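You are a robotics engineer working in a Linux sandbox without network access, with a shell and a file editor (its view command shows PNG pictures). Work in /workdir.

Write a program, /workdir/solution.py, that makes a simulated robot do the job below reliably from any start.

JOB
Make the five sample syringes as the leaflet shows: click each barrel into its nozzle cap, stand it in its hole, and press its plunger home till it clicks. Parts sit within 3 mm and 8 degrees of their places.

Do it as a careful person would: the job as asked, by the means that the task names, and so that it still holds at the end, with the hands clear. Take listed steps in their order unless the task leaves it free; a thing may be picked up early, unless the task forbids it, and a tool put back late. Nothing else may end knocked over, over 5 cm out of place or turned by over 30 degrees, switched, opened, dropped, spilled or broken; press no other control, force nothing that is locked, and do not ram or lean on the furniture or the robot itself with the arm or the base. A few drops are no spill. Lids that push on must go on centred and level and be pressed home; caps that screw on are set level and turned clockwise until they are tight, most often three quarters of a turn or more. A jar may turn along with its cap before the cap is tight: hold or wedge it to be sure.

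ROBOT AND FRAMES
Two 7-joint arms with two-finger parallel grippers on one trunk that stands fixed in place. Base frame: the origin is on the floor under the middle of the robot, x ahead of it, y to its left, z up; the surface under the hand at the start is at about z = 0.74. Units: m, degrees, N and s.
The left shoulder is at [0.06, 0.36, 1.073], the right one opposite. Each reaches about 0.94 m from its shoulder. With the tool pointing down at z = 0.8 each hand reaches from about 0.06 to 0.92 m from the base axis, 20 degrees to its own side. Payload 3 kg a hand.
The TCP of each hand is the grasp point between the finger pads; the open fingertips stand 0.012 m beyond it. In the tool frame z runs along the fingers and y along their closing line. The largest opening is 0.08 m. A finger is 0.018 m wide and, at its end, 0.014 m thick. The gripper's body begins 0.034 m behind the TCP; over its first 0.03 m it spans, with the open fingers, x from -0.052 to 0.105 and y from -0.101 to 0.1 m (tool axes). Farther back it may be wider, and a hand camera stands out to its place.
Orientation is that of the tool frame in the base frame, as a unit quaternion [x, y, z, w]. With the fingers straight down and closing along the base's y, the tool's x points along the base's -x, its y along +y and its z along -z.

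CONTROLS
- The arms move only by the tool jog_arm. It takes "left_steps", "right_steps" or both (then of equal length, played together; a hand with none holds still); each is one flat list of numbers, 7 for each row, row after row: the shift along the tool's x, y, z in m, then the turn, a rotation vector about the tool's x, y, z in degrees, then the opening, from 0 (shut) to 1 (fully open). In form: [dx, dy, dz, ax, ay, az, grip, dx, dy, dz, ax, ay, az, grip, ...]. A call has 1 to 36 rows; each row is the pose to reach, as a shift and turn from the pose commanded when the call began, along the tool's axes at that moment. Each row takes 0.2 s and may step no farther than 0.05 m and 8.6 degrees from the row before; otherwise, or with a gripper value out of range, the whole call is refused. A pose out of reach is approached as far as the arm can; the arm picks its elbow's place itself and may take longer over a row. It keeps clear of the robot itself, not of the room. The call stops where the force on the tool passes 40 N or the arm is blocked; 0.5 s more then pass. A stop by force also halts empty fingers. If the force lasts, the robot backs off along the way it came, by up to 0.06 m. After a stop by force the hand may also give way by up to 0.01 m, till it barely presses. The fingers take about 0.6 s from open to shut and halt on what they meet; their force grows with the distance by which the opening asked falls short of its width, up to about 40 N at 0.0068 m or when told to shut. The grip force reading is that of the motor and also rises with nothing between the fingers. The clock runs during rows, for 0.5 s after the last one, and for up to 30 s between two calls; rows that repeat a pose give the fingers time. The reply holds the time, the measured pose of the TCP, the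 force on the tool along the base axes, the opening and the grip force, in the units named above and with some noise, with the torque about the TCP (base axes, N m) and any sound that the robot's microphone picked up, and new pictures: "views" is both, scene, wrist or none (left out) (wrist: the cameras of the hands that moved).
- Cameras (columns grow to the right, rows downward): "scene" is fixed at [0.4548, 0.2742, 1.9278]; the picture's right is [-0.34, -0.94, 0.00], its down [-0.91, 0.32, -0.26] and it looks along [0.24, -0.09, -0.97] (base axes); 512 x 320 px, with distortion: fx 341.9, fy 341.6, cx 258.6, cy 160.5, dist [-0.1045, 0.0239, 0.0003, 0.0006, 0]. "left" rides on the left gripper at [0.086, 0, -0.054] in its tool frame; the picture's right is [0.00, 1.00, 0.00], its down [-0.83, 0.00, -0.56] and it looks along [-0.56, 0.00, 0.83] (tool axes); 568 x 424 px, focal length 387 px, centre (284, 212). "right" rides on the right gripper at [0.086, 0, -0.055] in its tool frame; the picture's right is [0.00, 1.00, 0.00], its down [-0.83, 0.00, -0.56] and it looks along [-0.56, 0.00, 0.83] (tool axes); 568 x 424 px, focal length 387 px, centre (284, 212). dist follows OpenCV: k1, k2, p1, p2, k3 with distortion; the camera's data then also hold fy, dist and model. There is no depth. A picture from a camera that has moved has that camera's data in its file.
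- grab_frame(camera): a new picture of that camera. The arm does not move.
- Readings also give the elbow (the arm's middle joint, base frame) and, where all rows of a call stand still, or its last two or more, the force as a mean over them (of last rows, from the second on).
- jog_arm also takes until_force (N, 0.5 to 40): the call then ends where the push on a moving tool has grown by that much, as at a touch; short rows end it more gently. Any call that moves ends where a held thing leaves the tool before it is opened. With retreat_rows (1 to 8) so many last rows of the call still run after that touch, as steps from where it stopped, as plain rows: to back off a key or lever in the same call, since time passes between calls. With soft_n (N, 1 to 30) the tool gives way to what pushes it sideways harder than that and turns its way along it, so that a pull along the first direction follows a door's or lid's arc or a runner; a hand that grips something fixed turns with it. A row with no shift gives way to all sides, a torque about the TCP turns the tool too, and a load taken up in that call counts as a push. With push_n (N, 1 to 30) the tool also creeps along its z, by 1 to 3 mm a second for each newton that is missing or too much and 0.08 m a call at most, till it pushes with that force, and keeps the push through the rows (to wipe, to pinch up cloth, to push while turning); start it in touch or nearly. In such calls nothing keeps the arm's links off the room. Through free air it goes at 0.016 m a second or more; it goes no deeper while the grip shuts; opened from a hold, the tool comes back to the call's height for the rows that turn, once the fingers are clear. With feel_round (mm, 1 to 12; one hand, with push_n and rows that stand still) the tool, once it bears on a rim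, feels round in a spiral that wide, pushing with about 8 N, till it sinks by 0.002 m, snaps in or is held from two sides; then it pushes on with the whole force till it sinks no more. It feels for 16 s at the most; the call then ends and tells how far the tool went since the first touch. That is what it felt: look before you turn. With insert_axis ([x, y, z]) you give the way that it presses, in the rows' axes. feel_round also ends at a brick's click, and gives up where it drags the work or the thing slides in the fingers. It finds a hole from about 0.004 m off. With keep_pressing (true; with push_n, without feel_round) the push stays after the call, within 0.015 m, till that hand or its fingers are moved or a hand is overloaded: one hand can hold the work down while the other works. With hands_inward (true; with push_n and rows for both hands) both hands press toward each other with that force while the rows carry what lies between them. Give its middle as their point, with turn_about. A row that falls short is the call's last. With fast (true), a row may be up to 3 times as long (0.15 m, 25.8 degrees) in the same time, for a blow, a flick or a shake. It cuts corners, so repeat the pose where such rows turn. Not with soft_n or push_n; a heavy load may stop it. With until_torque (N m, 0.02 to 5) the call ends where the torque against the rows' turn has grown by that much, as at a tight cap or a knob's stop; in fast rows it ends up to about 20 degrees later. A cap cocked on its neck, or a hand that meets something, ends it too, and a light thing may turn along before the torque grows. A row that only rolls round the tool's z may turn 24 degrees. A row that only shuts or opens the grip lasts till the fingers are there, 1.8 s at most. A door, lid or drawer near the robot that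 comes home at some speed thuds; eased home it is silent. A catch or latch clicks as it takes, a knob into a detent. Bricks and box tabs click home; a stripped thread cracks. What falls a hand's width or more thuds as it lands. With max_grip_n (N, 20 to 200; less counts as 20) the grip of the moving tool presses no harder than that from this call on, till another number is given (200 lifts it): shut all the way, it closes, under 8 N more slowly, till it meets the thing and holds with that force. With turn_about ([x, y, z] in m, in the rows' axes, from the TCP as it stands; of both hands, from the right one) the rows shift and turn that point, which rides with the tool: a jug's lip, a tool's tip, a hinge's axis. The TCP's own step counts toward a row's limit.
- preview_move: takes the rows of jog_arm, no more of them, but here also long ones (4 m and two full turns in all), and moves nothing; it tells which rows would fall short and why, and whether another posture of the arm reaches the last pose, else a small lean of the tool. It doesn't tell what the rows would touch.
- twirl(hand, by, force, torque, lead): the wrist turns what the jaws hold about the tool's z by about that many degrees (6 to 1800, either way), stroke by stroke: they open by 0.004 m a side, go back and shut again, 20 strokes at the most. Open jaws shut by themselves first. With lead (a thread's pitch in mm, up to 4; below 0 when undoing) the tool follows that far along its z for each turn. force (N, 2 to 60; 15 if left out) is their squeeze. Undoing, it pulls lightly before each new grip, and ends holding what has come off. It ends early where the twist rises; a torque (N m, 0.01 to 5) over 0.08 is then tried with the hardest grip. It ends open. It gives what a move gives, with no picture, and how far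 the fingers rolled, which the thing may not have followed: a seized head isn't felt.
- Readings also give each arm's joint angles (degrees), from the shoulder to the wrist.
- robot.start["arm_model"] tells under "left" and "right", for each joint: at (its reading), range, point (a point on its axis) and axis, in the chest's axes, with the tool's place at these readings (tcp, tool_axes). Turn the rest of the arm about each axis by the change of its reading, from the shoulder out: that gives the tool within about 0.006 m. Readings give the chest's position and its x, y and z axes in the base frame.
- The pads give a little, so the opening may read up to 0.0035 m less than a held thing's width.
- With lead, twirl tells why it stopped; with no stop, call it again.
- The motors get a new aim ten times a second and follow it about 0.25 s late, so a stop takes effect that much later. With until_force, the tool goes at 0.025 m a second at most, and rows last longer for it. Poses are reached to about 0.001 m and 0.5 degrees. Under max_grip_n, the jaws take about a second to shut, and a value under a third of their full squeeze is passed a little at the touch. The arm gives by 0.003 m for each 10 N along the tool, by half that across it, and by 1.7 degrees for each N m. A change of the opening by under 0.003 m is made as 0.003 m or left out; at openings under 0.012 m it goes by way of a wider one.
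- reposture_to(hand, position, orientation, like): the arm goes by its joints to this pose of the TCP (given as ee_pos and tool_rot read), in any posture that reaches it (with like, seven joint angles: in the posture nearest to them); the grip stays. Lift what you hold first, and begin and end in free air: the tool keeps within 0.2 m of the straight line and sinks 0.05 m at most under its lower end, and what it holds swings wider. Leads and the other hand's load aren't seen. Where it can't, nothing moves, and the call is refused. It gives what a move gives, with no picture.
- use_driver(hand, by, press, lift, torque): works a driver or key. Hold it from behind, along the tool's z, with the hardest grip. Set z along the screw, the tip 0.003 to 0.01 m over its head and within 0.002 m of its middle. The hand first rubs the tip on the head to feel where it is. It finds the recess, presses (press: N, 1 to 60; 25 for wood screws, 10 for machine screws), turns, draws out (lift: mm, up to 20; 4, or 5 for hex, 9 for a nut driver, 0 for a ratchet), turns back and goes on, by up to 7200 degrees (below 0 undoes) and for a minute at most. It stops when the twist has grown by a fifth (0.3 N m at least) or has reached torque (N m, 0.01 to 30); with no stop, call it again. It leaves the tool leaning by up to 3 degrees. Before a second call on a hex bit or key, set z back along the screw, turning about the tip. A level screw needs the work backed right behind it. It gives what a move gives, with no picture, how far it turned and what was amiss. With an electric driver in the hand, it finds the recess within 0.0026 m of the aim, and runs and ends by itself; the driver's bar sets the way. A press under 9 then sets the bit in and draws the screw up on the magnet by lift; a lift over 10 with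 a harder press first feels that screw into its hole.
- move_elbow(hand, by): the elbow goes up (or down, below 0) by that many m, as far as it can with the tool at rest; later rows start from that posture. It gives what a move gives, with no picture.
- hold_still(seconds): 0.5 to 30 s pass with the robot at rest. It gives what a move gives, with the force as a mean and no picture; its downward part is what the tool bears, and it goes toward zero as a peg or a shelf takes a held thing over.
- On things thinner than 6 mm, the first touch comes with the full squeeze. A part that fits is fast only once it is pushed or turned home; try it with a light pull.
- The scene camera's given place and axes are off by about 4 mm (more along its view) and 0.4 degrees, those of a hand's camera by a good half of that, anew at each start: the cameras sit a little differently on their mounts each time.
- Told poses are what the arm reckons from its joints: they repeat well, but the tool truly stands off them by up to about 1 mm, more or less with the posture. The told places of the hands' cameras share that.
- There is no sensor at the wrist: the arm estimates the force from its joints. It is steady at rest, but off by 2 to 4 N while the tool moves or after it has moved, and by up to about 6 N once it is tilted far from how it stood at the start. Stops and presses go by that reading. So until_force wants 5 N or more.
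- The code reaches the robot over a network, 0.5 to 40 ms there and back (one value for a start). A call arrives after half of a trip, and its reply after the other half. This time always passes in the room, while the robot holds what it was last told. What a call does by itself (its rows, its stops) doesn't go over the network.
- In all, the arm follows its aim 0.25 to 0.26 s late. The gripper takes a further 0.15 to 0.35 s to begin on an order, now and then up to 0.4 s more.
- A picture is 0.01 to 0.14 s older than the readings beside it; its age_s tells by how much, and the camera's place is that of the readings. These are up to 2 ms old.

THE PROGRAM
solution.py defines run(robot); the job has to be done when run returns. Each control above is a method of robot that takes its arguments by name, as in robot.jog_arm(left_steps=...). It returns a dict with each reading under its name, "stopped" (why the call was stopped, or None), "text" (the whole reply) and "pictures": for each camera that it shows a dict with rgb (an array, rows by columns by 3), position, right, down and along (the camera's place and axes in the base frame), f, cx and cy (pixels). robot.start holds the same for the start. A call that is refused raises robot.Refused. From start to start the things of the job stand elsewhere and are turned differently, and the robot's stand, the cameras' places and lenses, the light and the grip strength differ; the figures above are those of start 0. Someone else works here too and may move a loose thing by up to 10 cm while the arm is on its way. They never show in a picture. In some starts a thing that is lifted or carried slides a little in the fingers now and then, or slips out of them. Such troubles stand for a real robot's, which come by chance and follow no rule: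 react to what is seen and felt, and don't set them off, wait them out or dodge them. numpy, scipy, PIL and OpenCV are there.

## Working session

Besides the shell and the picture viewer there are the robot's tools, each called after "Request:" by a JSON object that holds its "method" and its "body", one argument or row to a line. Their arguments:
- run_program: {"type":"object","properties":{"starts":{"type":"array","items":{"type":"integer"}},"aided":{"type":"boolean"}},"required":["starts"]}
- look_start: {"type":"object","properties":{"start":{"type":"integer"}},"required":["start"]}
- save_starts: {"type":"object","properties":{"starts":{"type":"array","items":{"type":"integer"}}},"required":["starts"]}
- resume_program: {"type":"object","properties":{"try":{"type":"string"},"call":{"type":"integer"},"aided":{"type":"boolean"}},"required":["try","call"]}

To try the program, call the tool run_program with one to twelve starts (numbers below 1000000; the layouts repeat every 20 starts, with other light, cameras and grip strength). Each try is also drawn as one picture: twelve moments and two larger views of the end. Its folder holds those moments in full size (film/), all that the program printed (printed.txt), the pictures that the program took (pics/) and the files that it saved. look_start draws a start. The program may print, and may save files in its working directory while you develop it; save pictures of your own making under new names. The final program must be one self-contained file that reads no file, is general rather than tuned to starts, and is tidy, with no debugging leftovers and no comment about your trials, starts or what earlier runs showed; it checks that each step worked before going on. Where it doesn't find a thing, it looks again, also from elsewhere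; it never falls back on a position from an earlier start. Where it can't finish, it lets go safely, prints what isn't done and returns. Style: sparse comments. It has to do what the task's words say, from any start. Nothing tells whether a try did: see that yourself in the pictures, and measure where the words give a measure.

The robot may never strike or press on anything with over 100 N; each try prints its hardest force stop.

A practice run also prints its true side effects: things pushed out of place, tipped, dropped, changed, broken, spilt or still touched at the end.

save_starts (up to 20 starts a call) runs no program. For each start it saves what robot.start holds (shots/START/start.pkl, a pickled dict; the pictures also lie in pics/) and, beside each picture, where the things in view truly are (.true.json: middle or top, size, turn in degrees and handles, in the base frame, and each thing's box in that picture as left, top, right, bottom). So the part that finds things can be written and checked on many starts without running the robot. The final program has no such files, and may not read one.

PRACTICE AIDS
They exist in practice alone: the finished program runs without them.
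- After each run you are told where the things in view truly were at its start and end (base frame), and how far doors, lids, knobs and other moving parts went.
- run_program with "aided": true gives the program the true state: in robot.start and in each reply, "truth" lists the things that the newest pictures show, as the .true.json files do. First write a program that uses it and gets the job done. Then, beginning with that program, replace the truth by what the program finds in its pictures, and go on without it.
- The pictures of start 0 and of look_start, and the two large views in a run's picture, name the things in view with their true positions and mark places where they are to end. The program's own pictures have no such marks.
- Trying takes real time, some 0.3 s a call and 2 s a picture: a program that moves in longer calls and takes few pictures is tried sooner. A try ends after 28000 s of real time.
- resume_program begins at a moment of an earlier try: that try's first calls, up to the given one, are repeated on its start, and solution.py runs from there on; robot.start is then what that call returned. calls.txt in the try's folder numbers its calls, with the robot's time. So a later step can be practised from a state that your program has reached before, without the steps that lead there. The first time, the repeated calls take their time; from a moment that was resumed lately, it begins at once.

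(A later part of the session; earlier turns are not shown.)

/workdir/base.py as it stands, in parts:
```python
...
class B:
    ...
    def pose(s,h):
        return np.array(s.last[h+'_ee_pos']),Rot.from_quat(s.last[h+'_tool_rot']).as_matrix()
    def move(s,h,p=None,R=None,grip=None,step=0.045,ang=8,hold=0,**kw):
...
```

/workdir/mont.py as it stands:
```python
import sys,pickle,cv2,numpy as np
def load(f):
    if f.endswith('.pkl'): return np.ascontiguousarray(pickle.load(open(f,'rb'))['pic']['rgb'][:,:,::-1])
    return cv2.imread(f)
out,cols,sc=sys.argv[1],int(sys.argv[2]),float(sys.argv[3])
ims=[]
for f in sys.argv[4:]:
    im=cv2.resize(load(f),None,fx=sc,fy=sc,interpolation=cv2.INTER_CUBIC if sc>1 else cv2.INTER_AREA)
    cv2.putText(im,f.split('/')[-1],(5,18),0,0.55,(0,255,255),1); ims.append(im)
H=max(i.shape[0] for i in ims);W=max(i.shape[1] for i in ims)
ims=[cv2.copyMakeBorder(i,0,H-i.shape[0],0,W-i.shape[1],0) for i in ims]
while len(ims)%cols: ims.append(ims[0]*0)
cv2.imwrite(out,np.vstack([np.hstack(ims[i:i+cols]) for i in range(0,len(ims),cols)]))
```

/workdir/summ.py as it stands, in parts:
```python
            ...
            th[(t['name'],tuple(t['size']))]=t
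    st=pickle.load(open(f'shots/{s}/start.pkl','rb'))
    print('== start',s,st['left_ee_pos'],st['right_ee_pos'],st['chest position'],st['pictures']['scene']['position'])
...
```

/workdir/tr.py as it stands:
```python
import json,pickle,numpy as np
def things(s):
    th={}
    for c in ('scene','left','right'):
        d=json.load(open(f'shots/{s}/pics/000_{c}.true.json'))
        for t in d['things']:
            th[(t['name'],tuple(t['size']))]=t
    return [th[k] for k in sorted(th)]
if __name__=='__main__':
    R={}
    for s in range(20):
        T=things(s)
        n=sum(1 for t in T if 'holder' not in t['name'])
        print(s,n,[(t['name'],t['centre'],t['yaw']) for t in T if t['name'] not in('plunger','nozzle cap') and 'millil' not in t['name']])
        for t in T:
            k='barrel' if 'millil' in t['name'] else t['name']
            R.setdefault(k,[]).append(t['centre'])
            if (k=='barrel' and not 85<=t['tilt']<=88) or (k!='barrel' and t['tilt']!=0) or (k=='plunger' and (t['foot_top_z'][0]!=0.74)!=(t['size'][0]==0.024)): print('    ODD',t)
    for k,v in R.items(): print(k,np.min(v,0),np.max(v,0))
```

Request:
{"method": "run_program", "body": {
  "starts": [0],
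  "aided": true
}}

```text
start 0: the program ran to its end; ended at 106 s after 87 calls; force stops 0; side effects: none; picture: runs/004_start0/film.png
truly, at the start (base frame, m): nozzle cap middle [0.841, 0.318, 0.753], turned -96.0 degrees; nozzle cap middle [0.879, 0.041, 0.753], turned 27.0 degrees; nozzle cap middle [0.592, 0.132, 0.753], turned 88.0 degrees; nozzle cap middle [0.668, 0.371, 0.753], turned 27.0 degrees; nozzle cap middle [0.71, -0.102, 0.753], turned -105.0 degrees; five millilitre barrel middle [0.716, 0.069, 0.749], turned -3.0 degrees; plunger middle [0.715, -0.141, 0.779], turned -133.0 degrees; ten millilitre barrel middle [0.653, 0.678, 0.751], turned 54.0 degrees; plunger middle [0.812, -0.274, 0.8], turned -108.0 degrees; twenty millilitre barrel middle [0.865, 0.469, 0.753], turned -158.0 degrees; plunger middle [0.606, -0.224, 0.795], turned 99.0 degrees; thirty millilitre barrel middle [0.62, 0.473, 0.755], turned -124.0 degrees; plunger middle [0.793, -0.363, 0.799], turned -126.0 degrees; sixty millilitre barrel middle [0.672, 0.616, 0.757], turned -114.0 degrees; plunger middle [0.724, -0.016, 0.808], turned 155.0 degrees; barrel holder middle [0.73, 0.435, 0.758], turned -90.0 degrees
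truly, at the end (base frame, m): nozzle cap middle [0.71, -0.102, 0.753], turned -105.0 degrees; five millilitre barrel middle [0.716, 0.069, 0.749], turned -3.0 degrees; plunger middle [0.715, -0.141, 0.779], turned -133.0 degrees; ten millilitre barrel middle [0.653, 0.678, 0.751], turned 54.0 degrees; plunger middle [0.812, -0.274, 0.8], turned -108.0 degrees; twenty millilitre barrel middle [0.865, 0.469, 0.753], turned -158.0 degrees; plunger middle [0.606, -0.224, 0.795], turned 99.0 degrees; plunger middle [0.793, -0.363, 0.799], turned -126.0 degrees; sixty millilitre barrel middle [0.672, 0.616, 0.757], turned -114.0 degrees; plunger middle [0.724, -0.016, 0.808], turned 155.0 degrees; plunger holder middle [0.846, -0.171, 0.757], turned -108.0 degrees; cap holder middle [0.65, 0.1, 0.749], turned -90.0 degrees
'tilt': 0, 'foot_top_z': [0.74, 0.774]}], 'pictures': {}}
{'stopped': None, 'text': 'every row is in reach', 'every row is in reach': '', 'truth': [{'name': 'nozzle cap', 'centre': [0.841, 0.318, 0.753], 'size': [0.012, 0.012, 0.026], 'yaw': -96.0, 'tilt': 0, 'foot_top_z': [0.74, 0.766]}, {'name': 'nozzle cap', 'centre': [0.879, 0.041, 0.753], 'size': [0.013, 0.013, 0.026], 'yaw': 27.0, 'tilt': 0, 'foot_top_z': [0.74, 0.766]}, {'name': 'nozzle cap', 'centre': [0.592, 0.132, 0.753], 'size': [0.014, 0.014, 0.026], 'yaw': 88.0, 'tilt': 0, 'foot_top_z': [0.74, 0.766]}, {'name': 'nozzle cap', 'centre': [0.668, 0.371, 0.753], 'size': [0.016, 0.016, 0.026], 'yaw': 27.0, 'tilt': 0, 'foot_top_z': [0.74, 0.766]}, {'name': 'nozzle cap', 'centre': [0.71, -0.102, 0.753], 'size': [0.017, 0.017, 0.026], 'yaw': -105.0, 'tilt': 0, 'foot_top_z': [0.74, 0.766]}, {'name': 'five millilitre barrel', 'centre': [0.716, 0.069, 0.749], 'size': [0.024, 0.024, 0.078], 'yaw': -3.0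, 'tilt': 86, 'foot_top_z': [0.734, 0.764]}, {'name': 'plunger', 'centre': [0.715, -0.141, 0.779], 'size': [0.021, 0.021, 0.079], 'yaw': -133.0, 'tilt': 0, 'foot_top_z': [0.74, 0.819]}, {'name': 'ten millilitre barrel', 'centre': [0.653, 0.678, 0.751], 'size': [0.027, 0.027, 0.104], 'yaw': 54.0, 'tilt': 87, 'foot_top_z': [0.735, 0.767]}, {'name': 'plunger', 'centre': [0.812, -0.274, 0.8], 'size': [0.024, 0.024, 0.105], 'yaw': -108.0, 'tilt': 0, 'foot_top_z': [0.748, 0.853]}, {'name': 'twenty millilitre barrel', 'centre': [0.865, 0.469, 0.753], 'size': [0.031, 0.031, 0.11], 'yaw': -158.0, 'tilt': 87, 'foot_top_z': [0.735, 0.771]}, {'name': 'plunger', 'centre': [0.606, -0.224, 0.795], 'size': [0.028, 0.028, 0.111], 'yaw': 99.0, 'tilt': 0, 'foot_top_z': [0.74, 0.851]}, {'name': 'thirty millilitre barrel', 'centre': [0.62, 0.473, 0.755], 'size': [0.035, 0.035, 0.118], 'yaw': -124.0, 'tilt': 88, 'foot_top_z': [0.735, 0.775]}, {'name': 'plunger', 'centre': [0.793, -0.363, 0.799], 'size': [0.032, 0.032, 0.119], 'yaw': -126.0, 'tilt': 0, 'foot_top_z': [0.74, 0.859]}, {'name': 'sixty millilitre barrel', 'centre': [0.672, 0.616, 0.757], 'size': [0.04, 0.04, 0.136], 'yaw': -114.0, 'tilt': 88, 'foot_top_z': [0.735, 0.78]}, {'name': 'plunger', 'centre': [0.724, -0.016, 0.808], 'size': [0.037, 0.037, 0.137], 'yaw': 155.0, 'tilt': 0, 'foot_top_z': [0.74, 0.877]}, {'name': 'plunger holder', 'centre': [0.846, -0.171, 0.757], 'size': [0.27, 0.06, 0.034], 'yaw': -108.0, 'tilt': 0, 'foot_top_z': [0.74, 0.774]}], 'pictures': {}}
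```

```bash
cd /workdir/runs/004_start0; python3 ../../mont.py ../../view/m.png 3 1 G0.pkl G1.pkl G3.pkl G5.pkl G6.pkl G7.pkl
```

```text
(no output)
```

View /workdir/view/m.png

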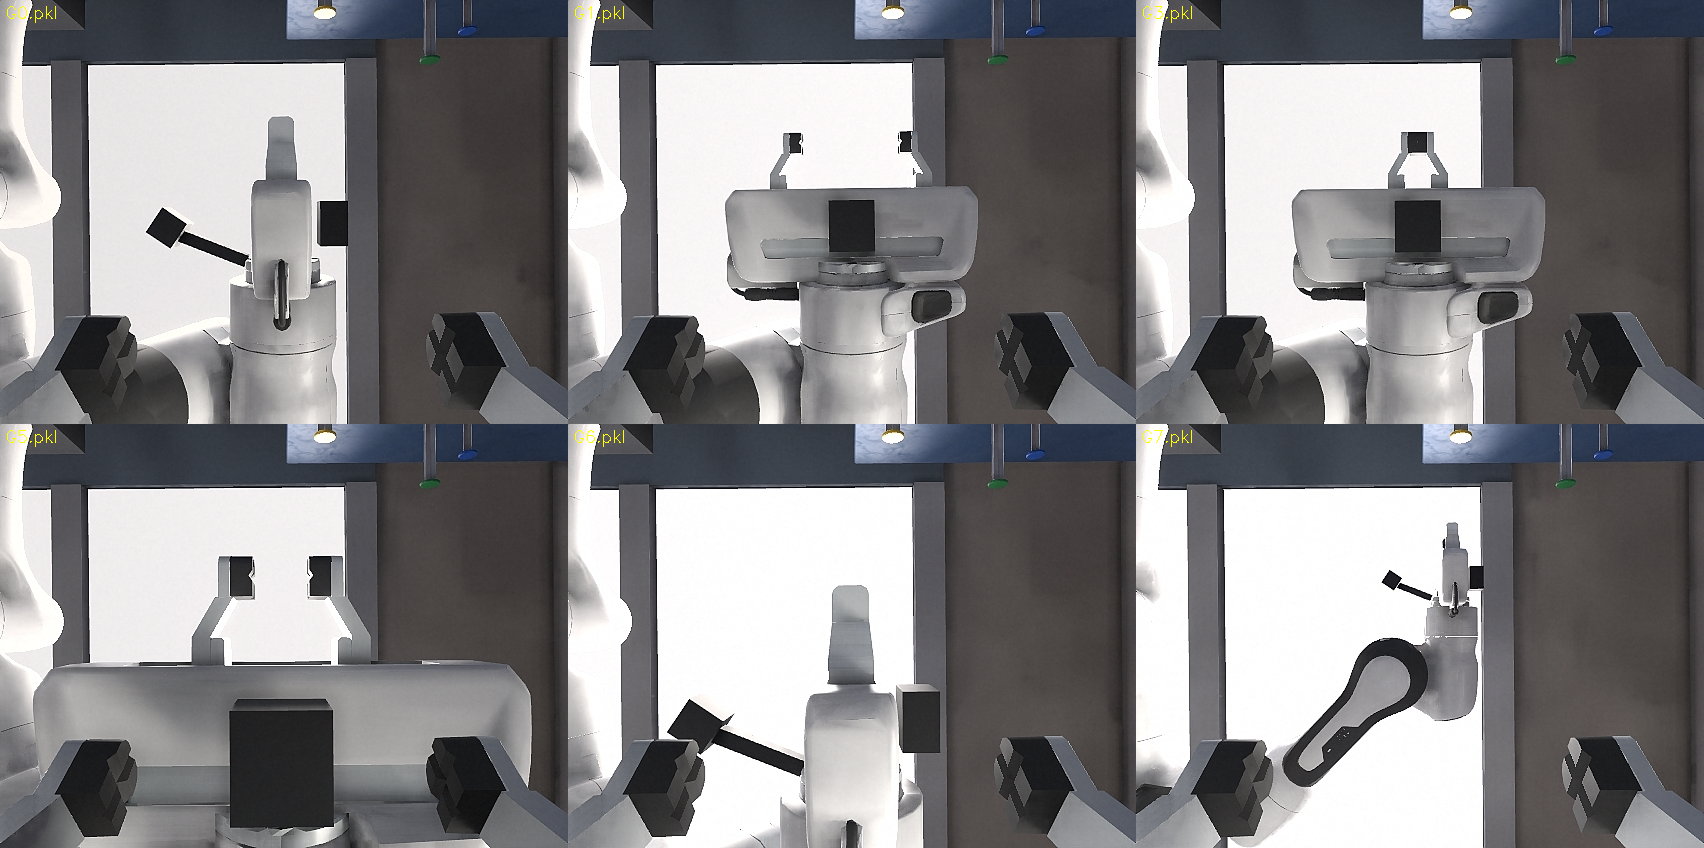

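```bash
cd /workdir/runs/004_start0; grep -o "'text': '[^']*'" printed.txt; grep -o "'text': \"[^\"]*\"" printed.txt; grep STOP printed.txt; python3 - <<'E'
import pickle,cv2,numpy as np
def L(f): return pickle.load(open(f+'.pkl','rb'))['pic']['rgb'][:,:,::-1]
def cr(f,x,y,w,h,s,g=1):
    im=(255*(L(f)[y:y+h,x:x+w]/255.)**g).astype(np.uint8)
    return cv2.resize(im,None,fx=s,fy=s,interpolation=cv2.INTER_CUBIC)
a=np.hstack([cr('G1',415,300,120,120,5,0.5),cr('G5',205,120,150,150,4,0.7),cr('L0',415,300,120,120,5,0.7)])
cv2.imwrite('../../view/m.png',a)
E
python3 ../../mont.py ../../view/m2.png 2 1.5 R5.pkl R7.pkl R9.pkl R12.pkl
```

```text
'text': 'right hand would fall short: row 1, 2 (row 1: joint 5 at its end (1 is at the shoulder); short by 0.001 m and 22.0 degrees; no clear posture reaches the last pose from here)'
'text': 'right hand would fall short: row 1 (row 1: joint 2, 7 at its end (1 is at the shoulder); short by 0.001 m and 5.0 degrees; another posture of the arm reaches the last pose)'
'text': 'every row is in reach'
```

View /workdir/view/m.png

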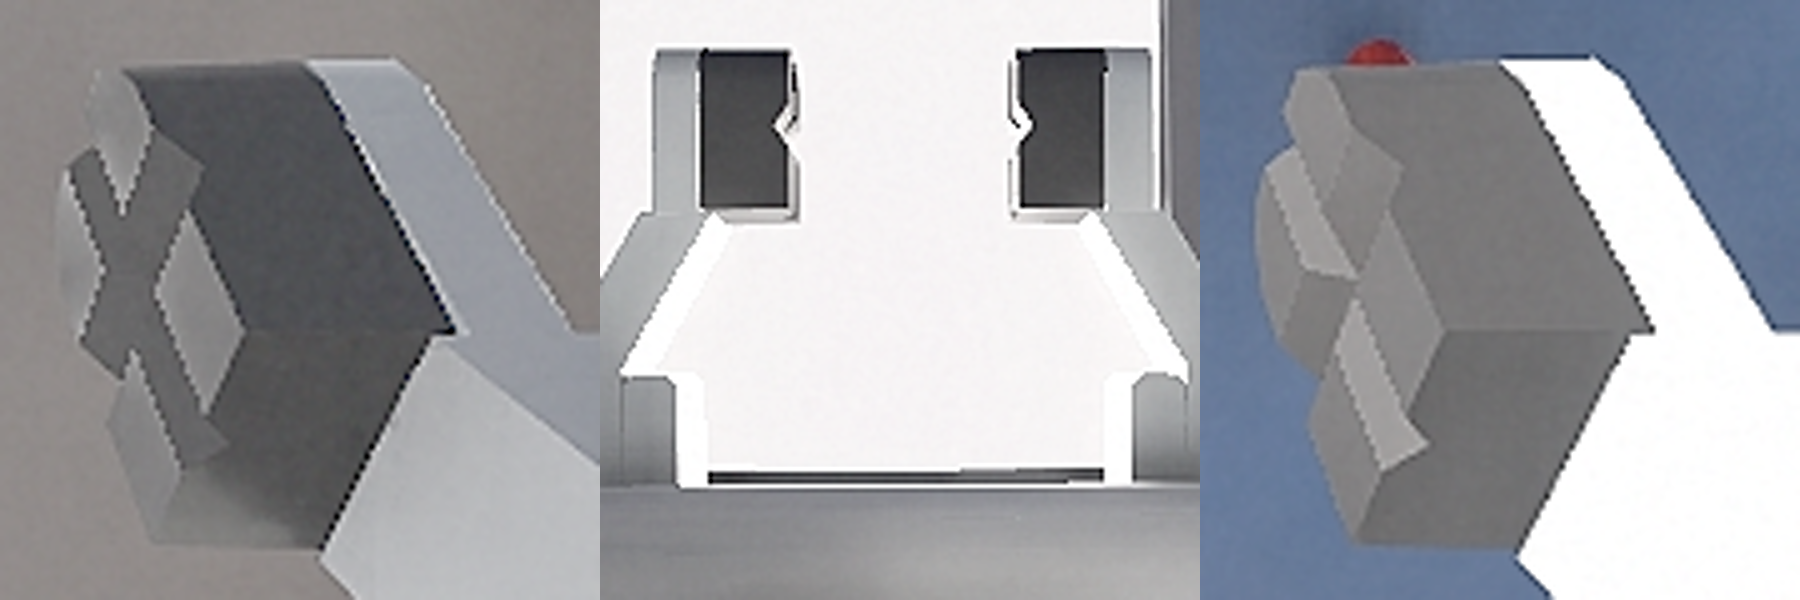

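View /workdir/view/m2.png

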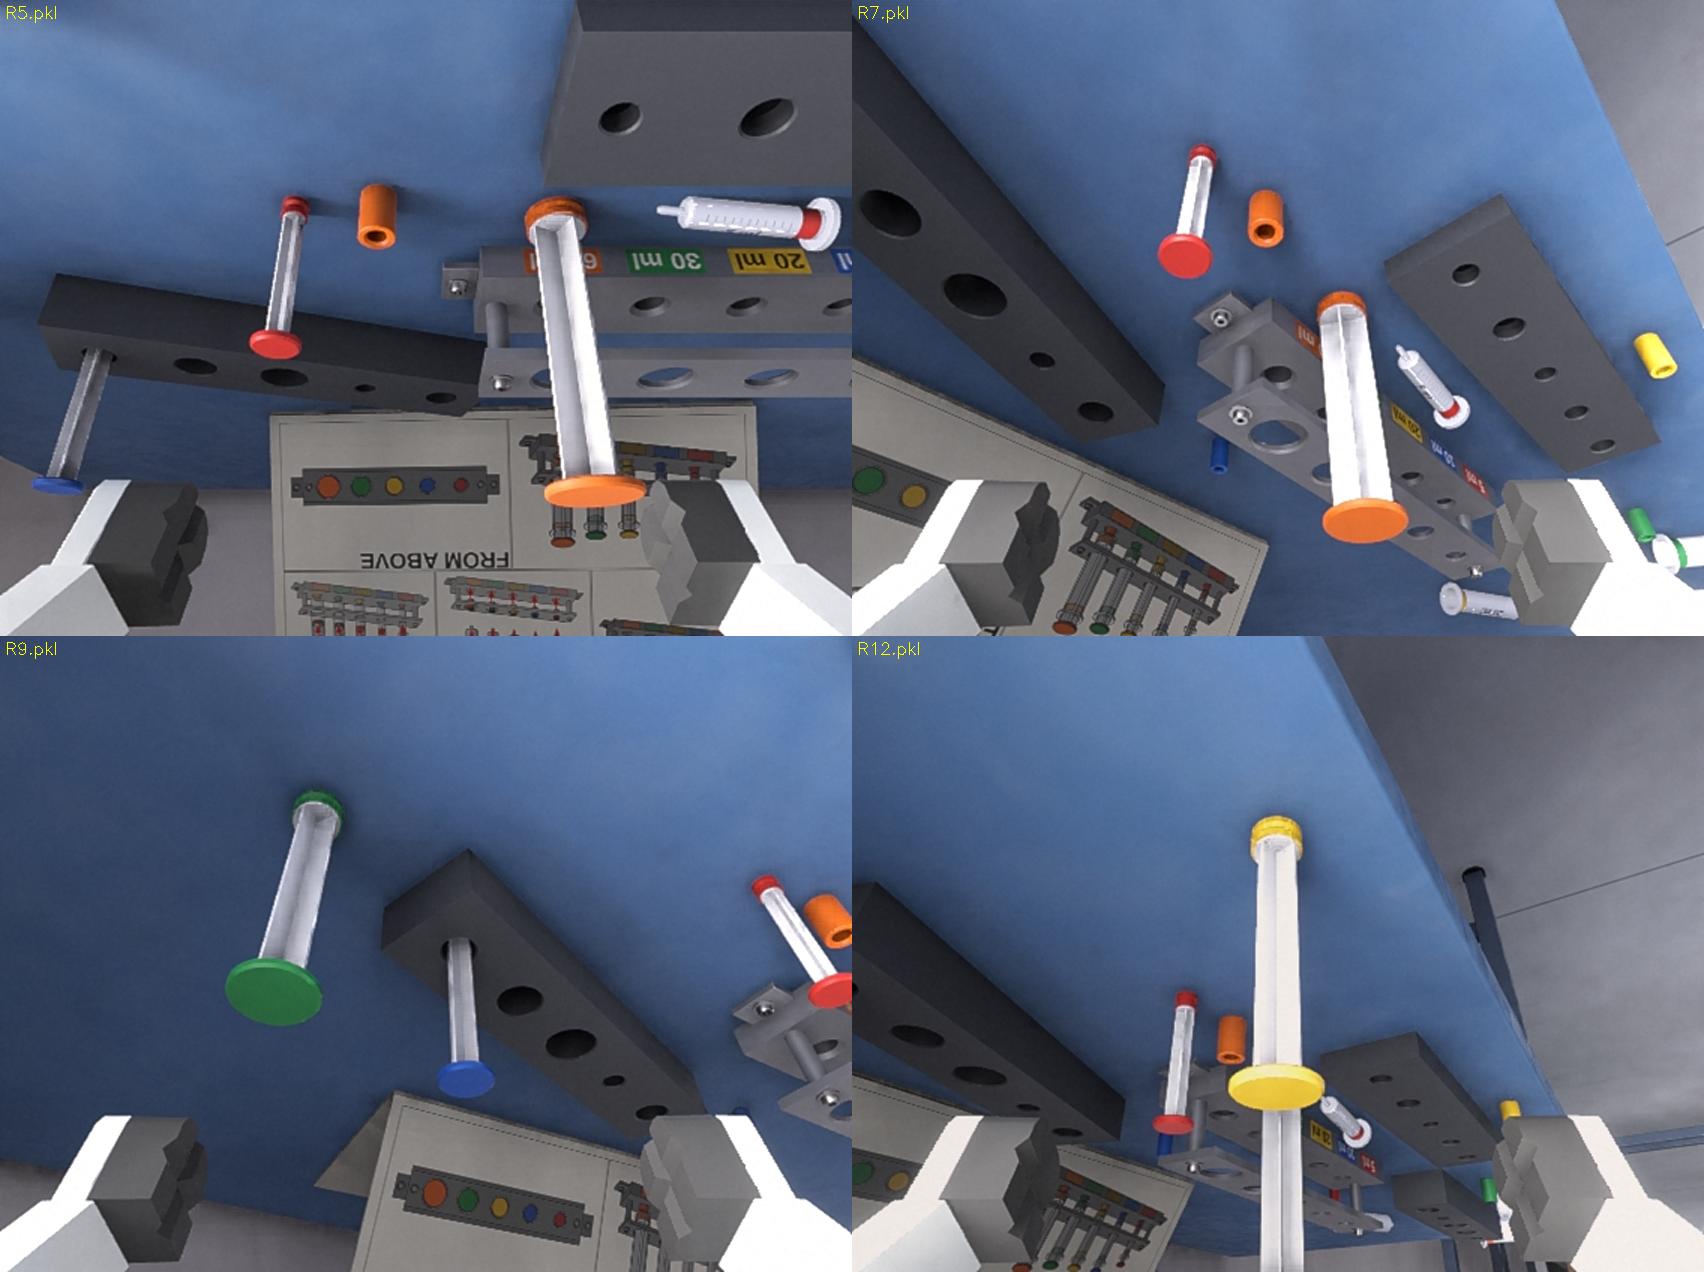

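```bash
cd /workdir/runs/004_start0; python3 ../../mont.py ../../view/m2.png 3 1 L0.pkl L1.pkl L5.pkl L3.pkl L8.pkl L10.pkl
```

```text
(no output)
```

View /workdir/view/m2.png

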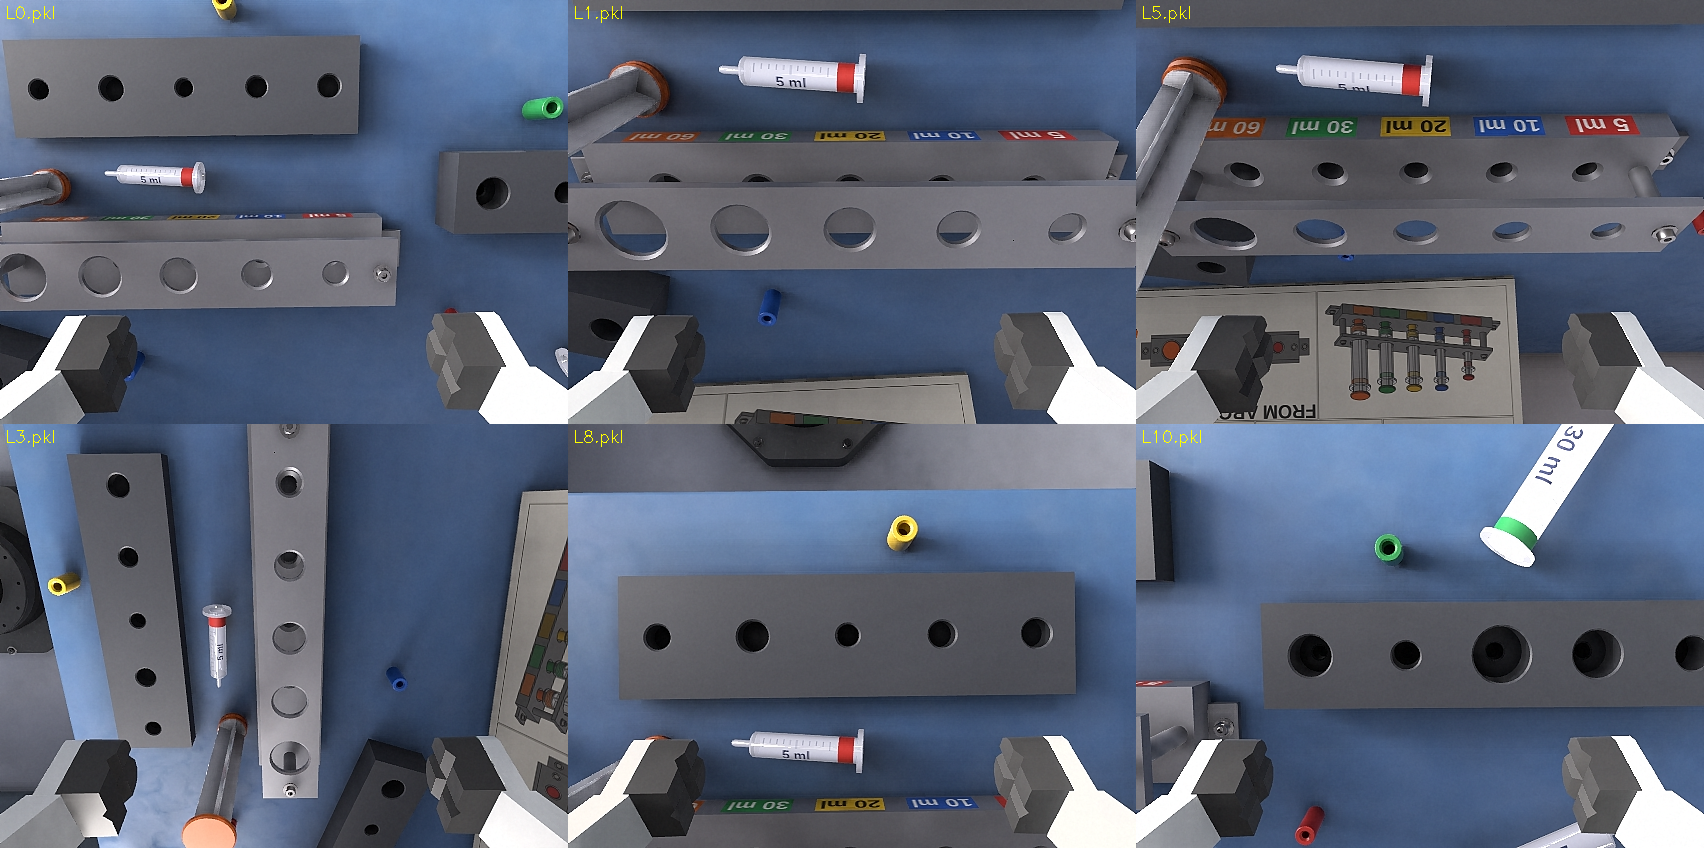

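```bash
cd /workdir; cat > geo.py <<'E'
import pickle,numpy as np,cv2
np.set_printoptions(precision=4,suppress=True,linewidth=160)
def L(f,d='runs/004_start0/'): return pickle.load(open(d+f+'.pkl','rb'))['pic']
def ray(c,u,v):
    d=c['along']+c['right']*(u-c['cx'])/c['f']+c['down']*(v-c['cy'])/c['f']; return np.array(c['position']),d/np.linalg.norm(d)
def tri(obs):
    A=np.zeros((3,3));b=np.zeros(3)
    for f,u,v in obs:
        o,d=ray(L(f),u,v);M=np.eye(3)-np.outer(d,d);A+=M;b+=M@o
    return np.linalg.solve(A,b)
def onz(f,u,v,z):
    o,d=ray(L(f),u,v);return o+d*(z-o[2])/d[2]
def proj(c,P):
    q=(np.asarray(P)-c['position'])@np.array([c['right'],c['down'],c['along']]).T
    return np.stack([q[...,0]/q[...,2]*c['f']+c['cx'],q[...,1]/q[...,2]*c['f']+c['cy']],-1)
def ortho(c,o,a,b,na,nb,res,grid=0.01):
    i,j=np.meshgrid(np.arange(na),np.arange(nb))
    P=np.array(o)+i[...,None]*res*np.array(a)+j[...,None]*res*np.array(b)
    uv=proj(c,P).astype(np.float32)-0.5
    im=cv2.remap(np.ascontiguousarray(c['rgb'][:,:,::-1]),uv[...,0],uv[...,1],cv2.INTER_CUBIC)
    k=int(round(grid/res))
    im[::k,::3]=(0,255,255); im[::3,::k]=(0,255,255); im[::5*k]=(0,0,255); im[:,::5*k]=(0,0,255)
    return im
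E
python3 - <<'E'
from geo import *
print('top hole5',tri([('L0',335,273),('L1',1067-568,227),('L5',1607-1136,230),('L3',288,482-424)]))
print('top hole10',tri([('L0',256,274),('L1',958-568,228),('L5',1512-1136,231),('L3',289,564-424)]))
print('top hole20',tri([('L0',178,275),('L1',849-568,228),('L5',1416-1136,231),('L3',289,637-424)]))
print('top hole60',tri([('L0',21,277),('L1',632-568,230),('L5',1225-1136,233),('L3',289,757-424)]))
print('screw',tri([('L0',383,273),('L1',1130-568,231),('L5',1666-1136,234),('L3',288,428-424)]))
print('base corner',tri([('L0',382,221),('L1',1118-568,141),('L5',1675-1136,138)]))
print('base foot',onz('L5',1668-1136,113,0.74))
for z in(0.758,0.76):print('base hole',onz('L5',1416-1136,173,z),onz('L5',1588-1136,171,z))
for z in(0.80,0.802):print('top corners',onz('L0',399,237,z),onz('L0',395,306,z),onz('L3',263,798-424,z),onz('L3',317,797-424,z))
print('ear',onz('L10',1238-1136,702-424,0.744),onz('L10',1224-1136,728-424,0.746))
print('caph',[onz('L8',u-568,v-424,0.758) for u,v in[(619,576),(1075,572),(1075,693),(619,699),(657,637),(752,636),(847,635),(942,634),(1037,633)]])
print('barh',[onz('L10',u-1136,v-424,0.776) for u,v in[(1261,603),(1264,708),(1310,656),(1405,655),(1501,654),(1598,654)]])
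print('table edge',onz('L8',10,492-424,0.74),onz('L8',560,490-424,0.74))
for f in ('G6','G1','G5','G7'):
    d=pickle.load(open('runs/004_start0/'+f+'.pkl','rb'))['last']; print(f,d['right_ee_pos'],d['right_width'],d['right_joint angles'])
a=ortho(L('G0'),[0.55-0.15,-0.05,1.05+0.2],[1,0,0],[0,0,-1],500,460,0.0005)
b=ortho(L('G1'),[0.55-0.15,-0.05,1.05+0.2],[1,0,0],[0,0,-1],600,460,0.0005)
c=ortho(L('G5'),[0.55-0.05,0.1+0.009,1.08+0.05],[1,0,0],[0,0,-1],500,460,0.0002)
d=ortho(L('G7'),[0.6-0.45,-0.35,0.95+0.45],[1,0,0],[0,0,-1],600,500,0.001,0.02)
e=ortho(L('G6'),[0.55-0.15,0.03,1.09+0.1],[1,0,0],[0,0,-1],1000,500,0.00025)
cv2.imwrite('view/m.png',np.vstack([np.hstack([a,b,c]),np.hstack([d,e])]))
E
```

```text
top hole5 [0.7782 0.2065 0.8   ]
top hole10 [0.7787 0.1523 0.8002]
top hole20 [0.7789 0.098  0.8003]
top hole60 [ 0.779  -0.0095  0.802 ]
screw [0.7782 0.2381 0.8024]
base corner [0.7505 0.2474 0.7553]
base foot [0.7463 0.2448 0.74  ]
base hole [0.7792 0.0972 0.758 ] [0.7771 0.2045 0.758 ]
base hole [0.7769 0.0973 0.76  ] [0.7748 0.2032 0.76  ]
top corners [0.7529 0.2488 0.8   ] [0.8031 0.2484 0.8   ] [ 0.7561 -0.0518  0.8   ] [ 0.8039 -0.0506  0.8   ]
top corners [0.7524 0.2482 0.802 ] [0.8022 0.2478 0.802 ] [ 0.7562 -0.0499  0.802 ] [ 0.8037 -0.0487  0.802 ]
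ear [0.762  0.2684 0.744 ] [0.7786 0.2598 0.746 ]
caph [array([ 0.6145, -0.0313,  0.758 ]), array([0.6128, 0.2268, 0.758 ]), array([0.6815, 0.2267, 0.758 ]), array([ 0.6839, -0.0316,  0.758 ]), array([ 0.649 , -0.0101,  0.758 ]), array([0.6486, 0.0435, 0.758 ]), array([0.6482, 0.0972, 0.758 ]), array([0.6478, 0.151 , 0.758 ]), array([0.6474, 0.2051, 0.758 ])]
barh [array([0.6985, 0.2984, 0.776 ]), array([0.7577, 0.2984, 0.776 ]), array([0.7281, 0.325 , 0.776 ]), array([0.7275, 0.3782, 0.776 ]), array([0.7268, 0.4318, 0.776 ]), array([0.7268, 0.486 , 0.776 ])]
table edge [ 0.5605 -0.0666  0.74  ] [0.5595 0.2702 0.74  ]
G6 [0.5501, 0.0302, 1.0902] 0.0801 [23.0, 13.3, 17.2, 99.0, -4.3, 68.0, 41.6]
G1 [0.5502, -0.0503, 1.0499] 0.0801 [12.8, 7.2, 20.2, 113.1, -2.8, 60.5, -55.6]
G5 [0.5497, 0.0998, 1.0806] 0.0241 [22.6, 23.6, 25.2, 87.3, -10.6, 71.4, -40.4]
G7 [0.6001, -0.3499, 0.95] 0.0801 [0.6, 7.9, 0.4, 127.9, 0.0, 44.1, 1.0]
```

View /workdir/view/m.png

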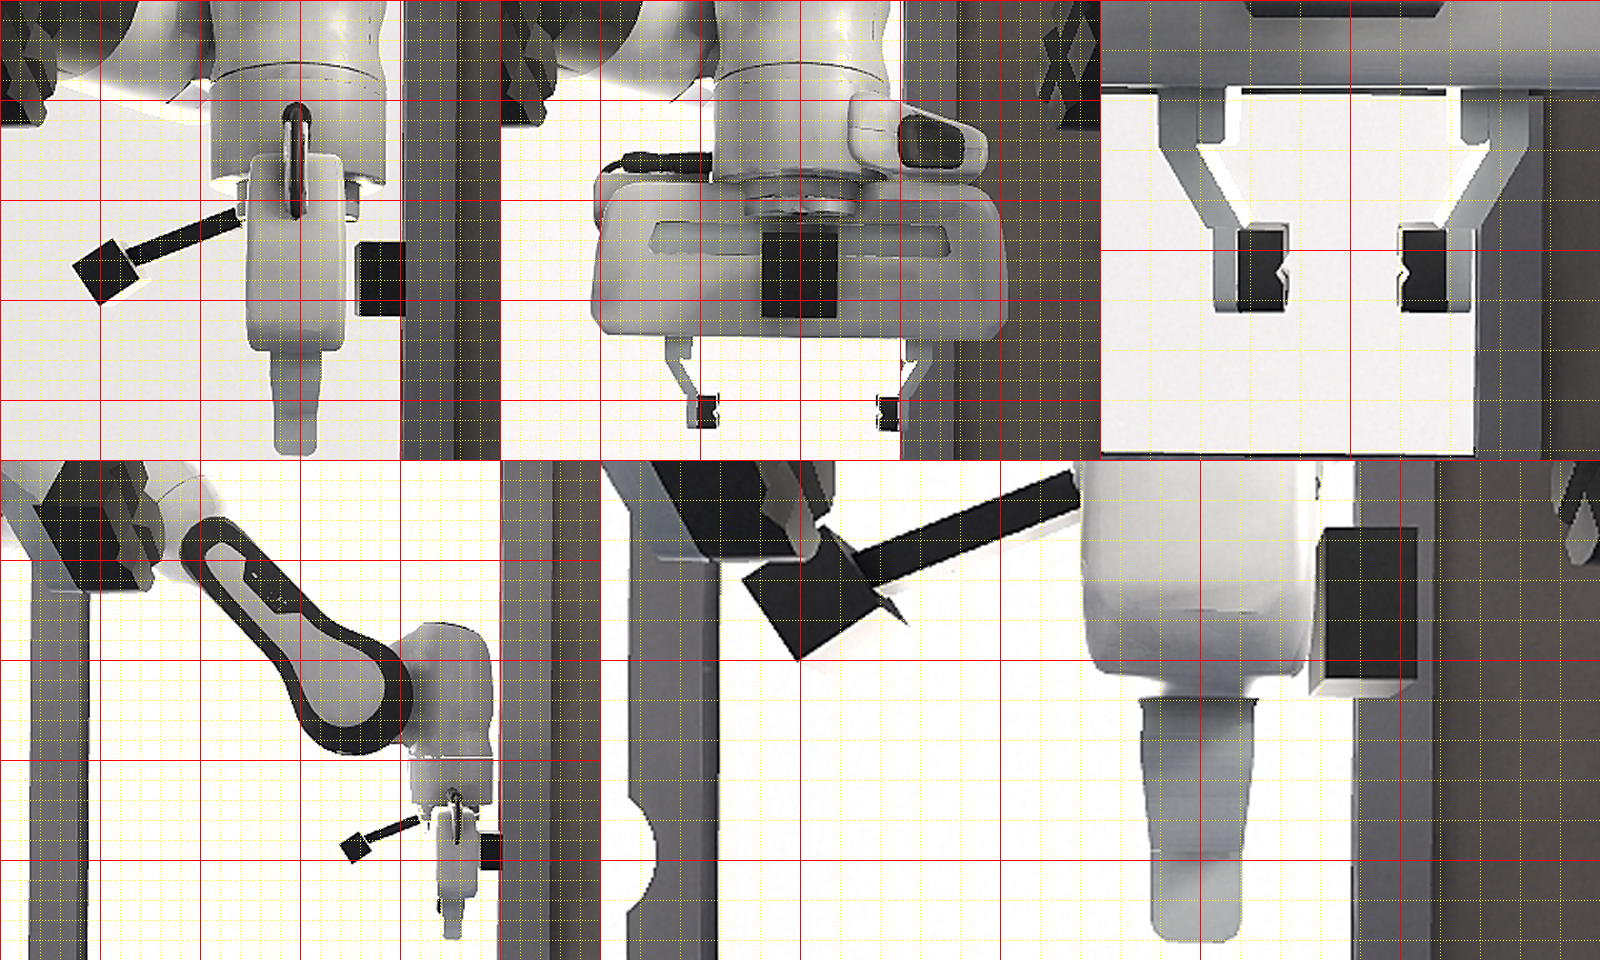

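```bash
cd /workdir
python3 - <<'E'
import pickle,numpy as np,cv2
from geo import *
from tr import things
from scipy.spatial.transform import Rotation as Rot
names=['red','blue','yellow','green','orange']
D={}
for s in range(20):
    st=pickle.load(open(f'shots/{s}/start.pkl','rb'))
    T=things(s)
    for h in('left','right'):
        c=st['pictures'][h]
        R=Rot.from_quat(st[h+'_tool_rot']).as_matrix()
        if s<7:print(s,h,R.T@(c['position']-st[h+'_ee_pos']),R.T@c['along'],c['f'],c['cx'],c['cy'],c.get('dist'),c['rgb'].shape)
        assert c.get('dist') is None
        def add(k,P):
            u,v=proj(c,P)
            if 3<u<564 and 3<v<300:
                px=np.median(c['rgb'][int(v)-1:int(v)+2,int(u)-1:int(u)+2].reshape(-1,3),0)
                D.setdefault(k,[]).append(px)
        for t in T:
            if t['name']=='nozzle cap': add('cap '+names[[.012,.013,.014,.016,.017].index(t['size'][0])],np.array(t['centre'])-[0,0,.005])
            if t['name']=='plunger': add('disc '+names[[.021,.024,.028,.032,.037].index(t['size'][0])],[*t['centre'][:2],t['foot_top_z'][1]])
            if 'millil' in t['name']: add('white',t['centre'])
            if 'holder' in t['name']: add('holder',[t['centre'][0]+.022,t['centre'][1],t['foot_top_z'][1]])
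        for k in range(30): add('table',[np.random.uniform(.56,.9),np.random.uniform(-.5,.6),.74])
for k in sorted(D):
    a=np.array(D[k],np.float32)
    hsv=cv2.cvtColor(a[None]/255,cv2.COLOR_RGB2HSV)[0]
    if k=='table': hsv=hsv[(hsv[:,1]>.3)&(abs(hsv[:,0]-215)<25)]
    if 'red' in k: hsv[:,0]=(hsv[:,0]+180)%360-180
    q=[2,15,50,85,98]
    print(k.ljust(12),len(hsv),np.percentile(hsv[:,0],q).round(),np.percentile(hsv[:,1],q).round(2),np.percentile(hsv[:,2],q).round(2))
E
```

```text
0 left [ 0.0858 -0.0013 -0.0538] [-0.5635 -0.0016  0.8261] 386.6 284.0 212.0 None (424, 568, 3)
0 right [ 0.0856  0.0002 -0.055 ] [-0.5633 -0.0007  0.8262] 386.6 284.0 212.0 None (424, 568, 3)
1 left [ 0.0856 -0.0013 -0.0542] [-0.5627  0.0001  0.8266] 386.6 284.0 212.0 None (424, 568, 3)
1 right [ 0.0856  0.0005 -0.0552] [-0.5619  0.0003  0.8272] 386.6 284.0 212.0 None (424, 568, 3)
2 left [ 0.0865 -0.0009 -0.054 ] [-0.5615  0.0007  0.8276] 386.6 284.0 212.0 None (424, 568, 3)
2 right [ 0.0852  0.0002 -0.0549] [-0.5613  0.0007  0.8277] 386.6 284.0 212.0 None (424, 568, 3)
3 left [ 0.0844 -0.     -0.0542] [-0.5624  0.0001  0.8268] 386.6 284.0 212.0 None (424, 568, 3)
3 right [ 0.0861  0.0001 -0.055 ] [-0.5618 -0.0009  0.8273] 386.6 284.0 212.0 None (424, 568, 3)
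4 left [ 0.0855 -0.0012 -0.054 ] [-0.5612  0.0015  0.8277] 386.6 284.0 212.0 None (424, 568, 3)
4 right [ 0.0854  0.0004 -0.0548] [-0.5618  0.0018  0.8273] 386.6 284.0 212.0 None (424, 568, 3)
5 left [ 0.0845 -0.0005 -0.0538] [-0.5604 -0.0001  0.8281] 386.6 284.0 212.0 None (424, 568, 3)
5 right [ 0.086   0.0002 -0.0552] [-0.5605 -0.0005  0.8281] 386.6 284.0 212.0 None (424, 568, 3)
6 left [ 0.0844  0.0007 -0.0541] [-0.5623 -0.0012  0.8269] 386.6 284.0 212.0 None (424, 568, 3)
6 right [ 0.086  -0.     -0.0548] [-0.5618 -0.001   0.8273] 386.6 284.0 212.0 None (424, 568, 3)
cap blue     21 [219. 220. 221. 222. 223.] [0.68 0.78 0.8  0.84 0.88] [0.32 0.42 0.53 0.7  0.9 ]
cap green    22 [137. 140. 147. 163. 216.] [0.24 0.55 0.68 0.71 0.74] [0.12 0.26 0.39 0.54 0.61]
cap orange   22 [ 12.  17.  20.  24. 166.] [0.3  0.68 0.77 0.84 0.96] [0.18 0.39 0.6  0.88 1.  ]
cap red      23 [-28. -13.  -5.  -1.   1.] [0.5  0.6  0.7  0.72 0.77] [0.26 0.29 0.45 0.68 0.87]
cap yellow   25 [38. 44. 46. 49. 55.] [0.58 0.64 0.76 0.81 0.87] [0.29 0.35 0.6  0.87 1.  ]
disc blue    11 [219. 220. 221. 222. 222.] [0.62 0.69 0.75 0.77 0.79] [0.6  0.66 0.74 0.82 0.92]
disc green   13 [136. 137. 140. 143. 143.] [0.39 0.5  0.61 0.64 0.65] [0.45 0.59 0.69 0.8  0.88]
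disc orange  7 [22. 22. 24. 26. 29.] [0.42 0.5  0.75 0.79 0.79] [0.83 0.94 0.98 1.   1.  ]
disc red     16 [-0.  0.  1.  2.  4.] [0.57 0.64 0.69 0.71 0.76] [0.69 0.75 0.83 0.94 0.99]
disc yellow  9 [47. 47. 49. 60. 60.] [0.43 0.45 0.67 0.76 0.8 ] [0.77 0.88 0.98 1.   1.  ]
holder       26 [105. 217. 224. 236. 291.] [0.04 0.09 0.14 0.2  0.3 ] [0.28 0.3  0.37 0.47 0.58]
table        328 [214. 215. 217. 220. 225.] [0.33 0.4  0.46 0.51 0.54] [0.28 0.4  0.53 0.71 0.89]
white        80 [  0. 194. 224. 244. 300.] [0.   0.02 0.09 0.16 0.25] [0.55 0.75 0.94 1.   1.  ]
```

```bash
cd /workdir; python3 - <<'E'
from geo import *
def dirv(a): return np.array([np.cos(np.radians(a)),np.sin(np.radians(a)),0])
rows=[]
for f,c,a in [('L8',[0.7135,0.0665,0.749],87),('L12',[0.651,0.676,0.751],144),('L16',[0.863,0.467,0.753],-68),('L14',[0.618,0.471,0.755],-34),('L12',[0.670,0.614,0.757],-24)]:
    d=dirv(a);e=dirv(a+90)
    rows.append(ortho(L(f),np.array(c)-d*0.075-e*0.025,d,e,750,250,0.0002))
A=np.vstack(rows)
cols=[]
for f,p in [('R5',[0.715,-0.141]),('R5',[0.724,-0.016]),('R12',[0.606,-0.224])]:
    c=L(f); v=np.array([*p,0])-c['position']; v[2]=0; v/=np.linalg.norm(v); e=np.cross(v,[0,0,1])
    cols.append(ortho(c,np.array([*p,0.89])-e*0.025,e,[0,0,-1],400,1250,0.000125))
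cv2.imwrite('view/m.png',np.hstack([A]+cols))
E
```

```text
(no output)
```

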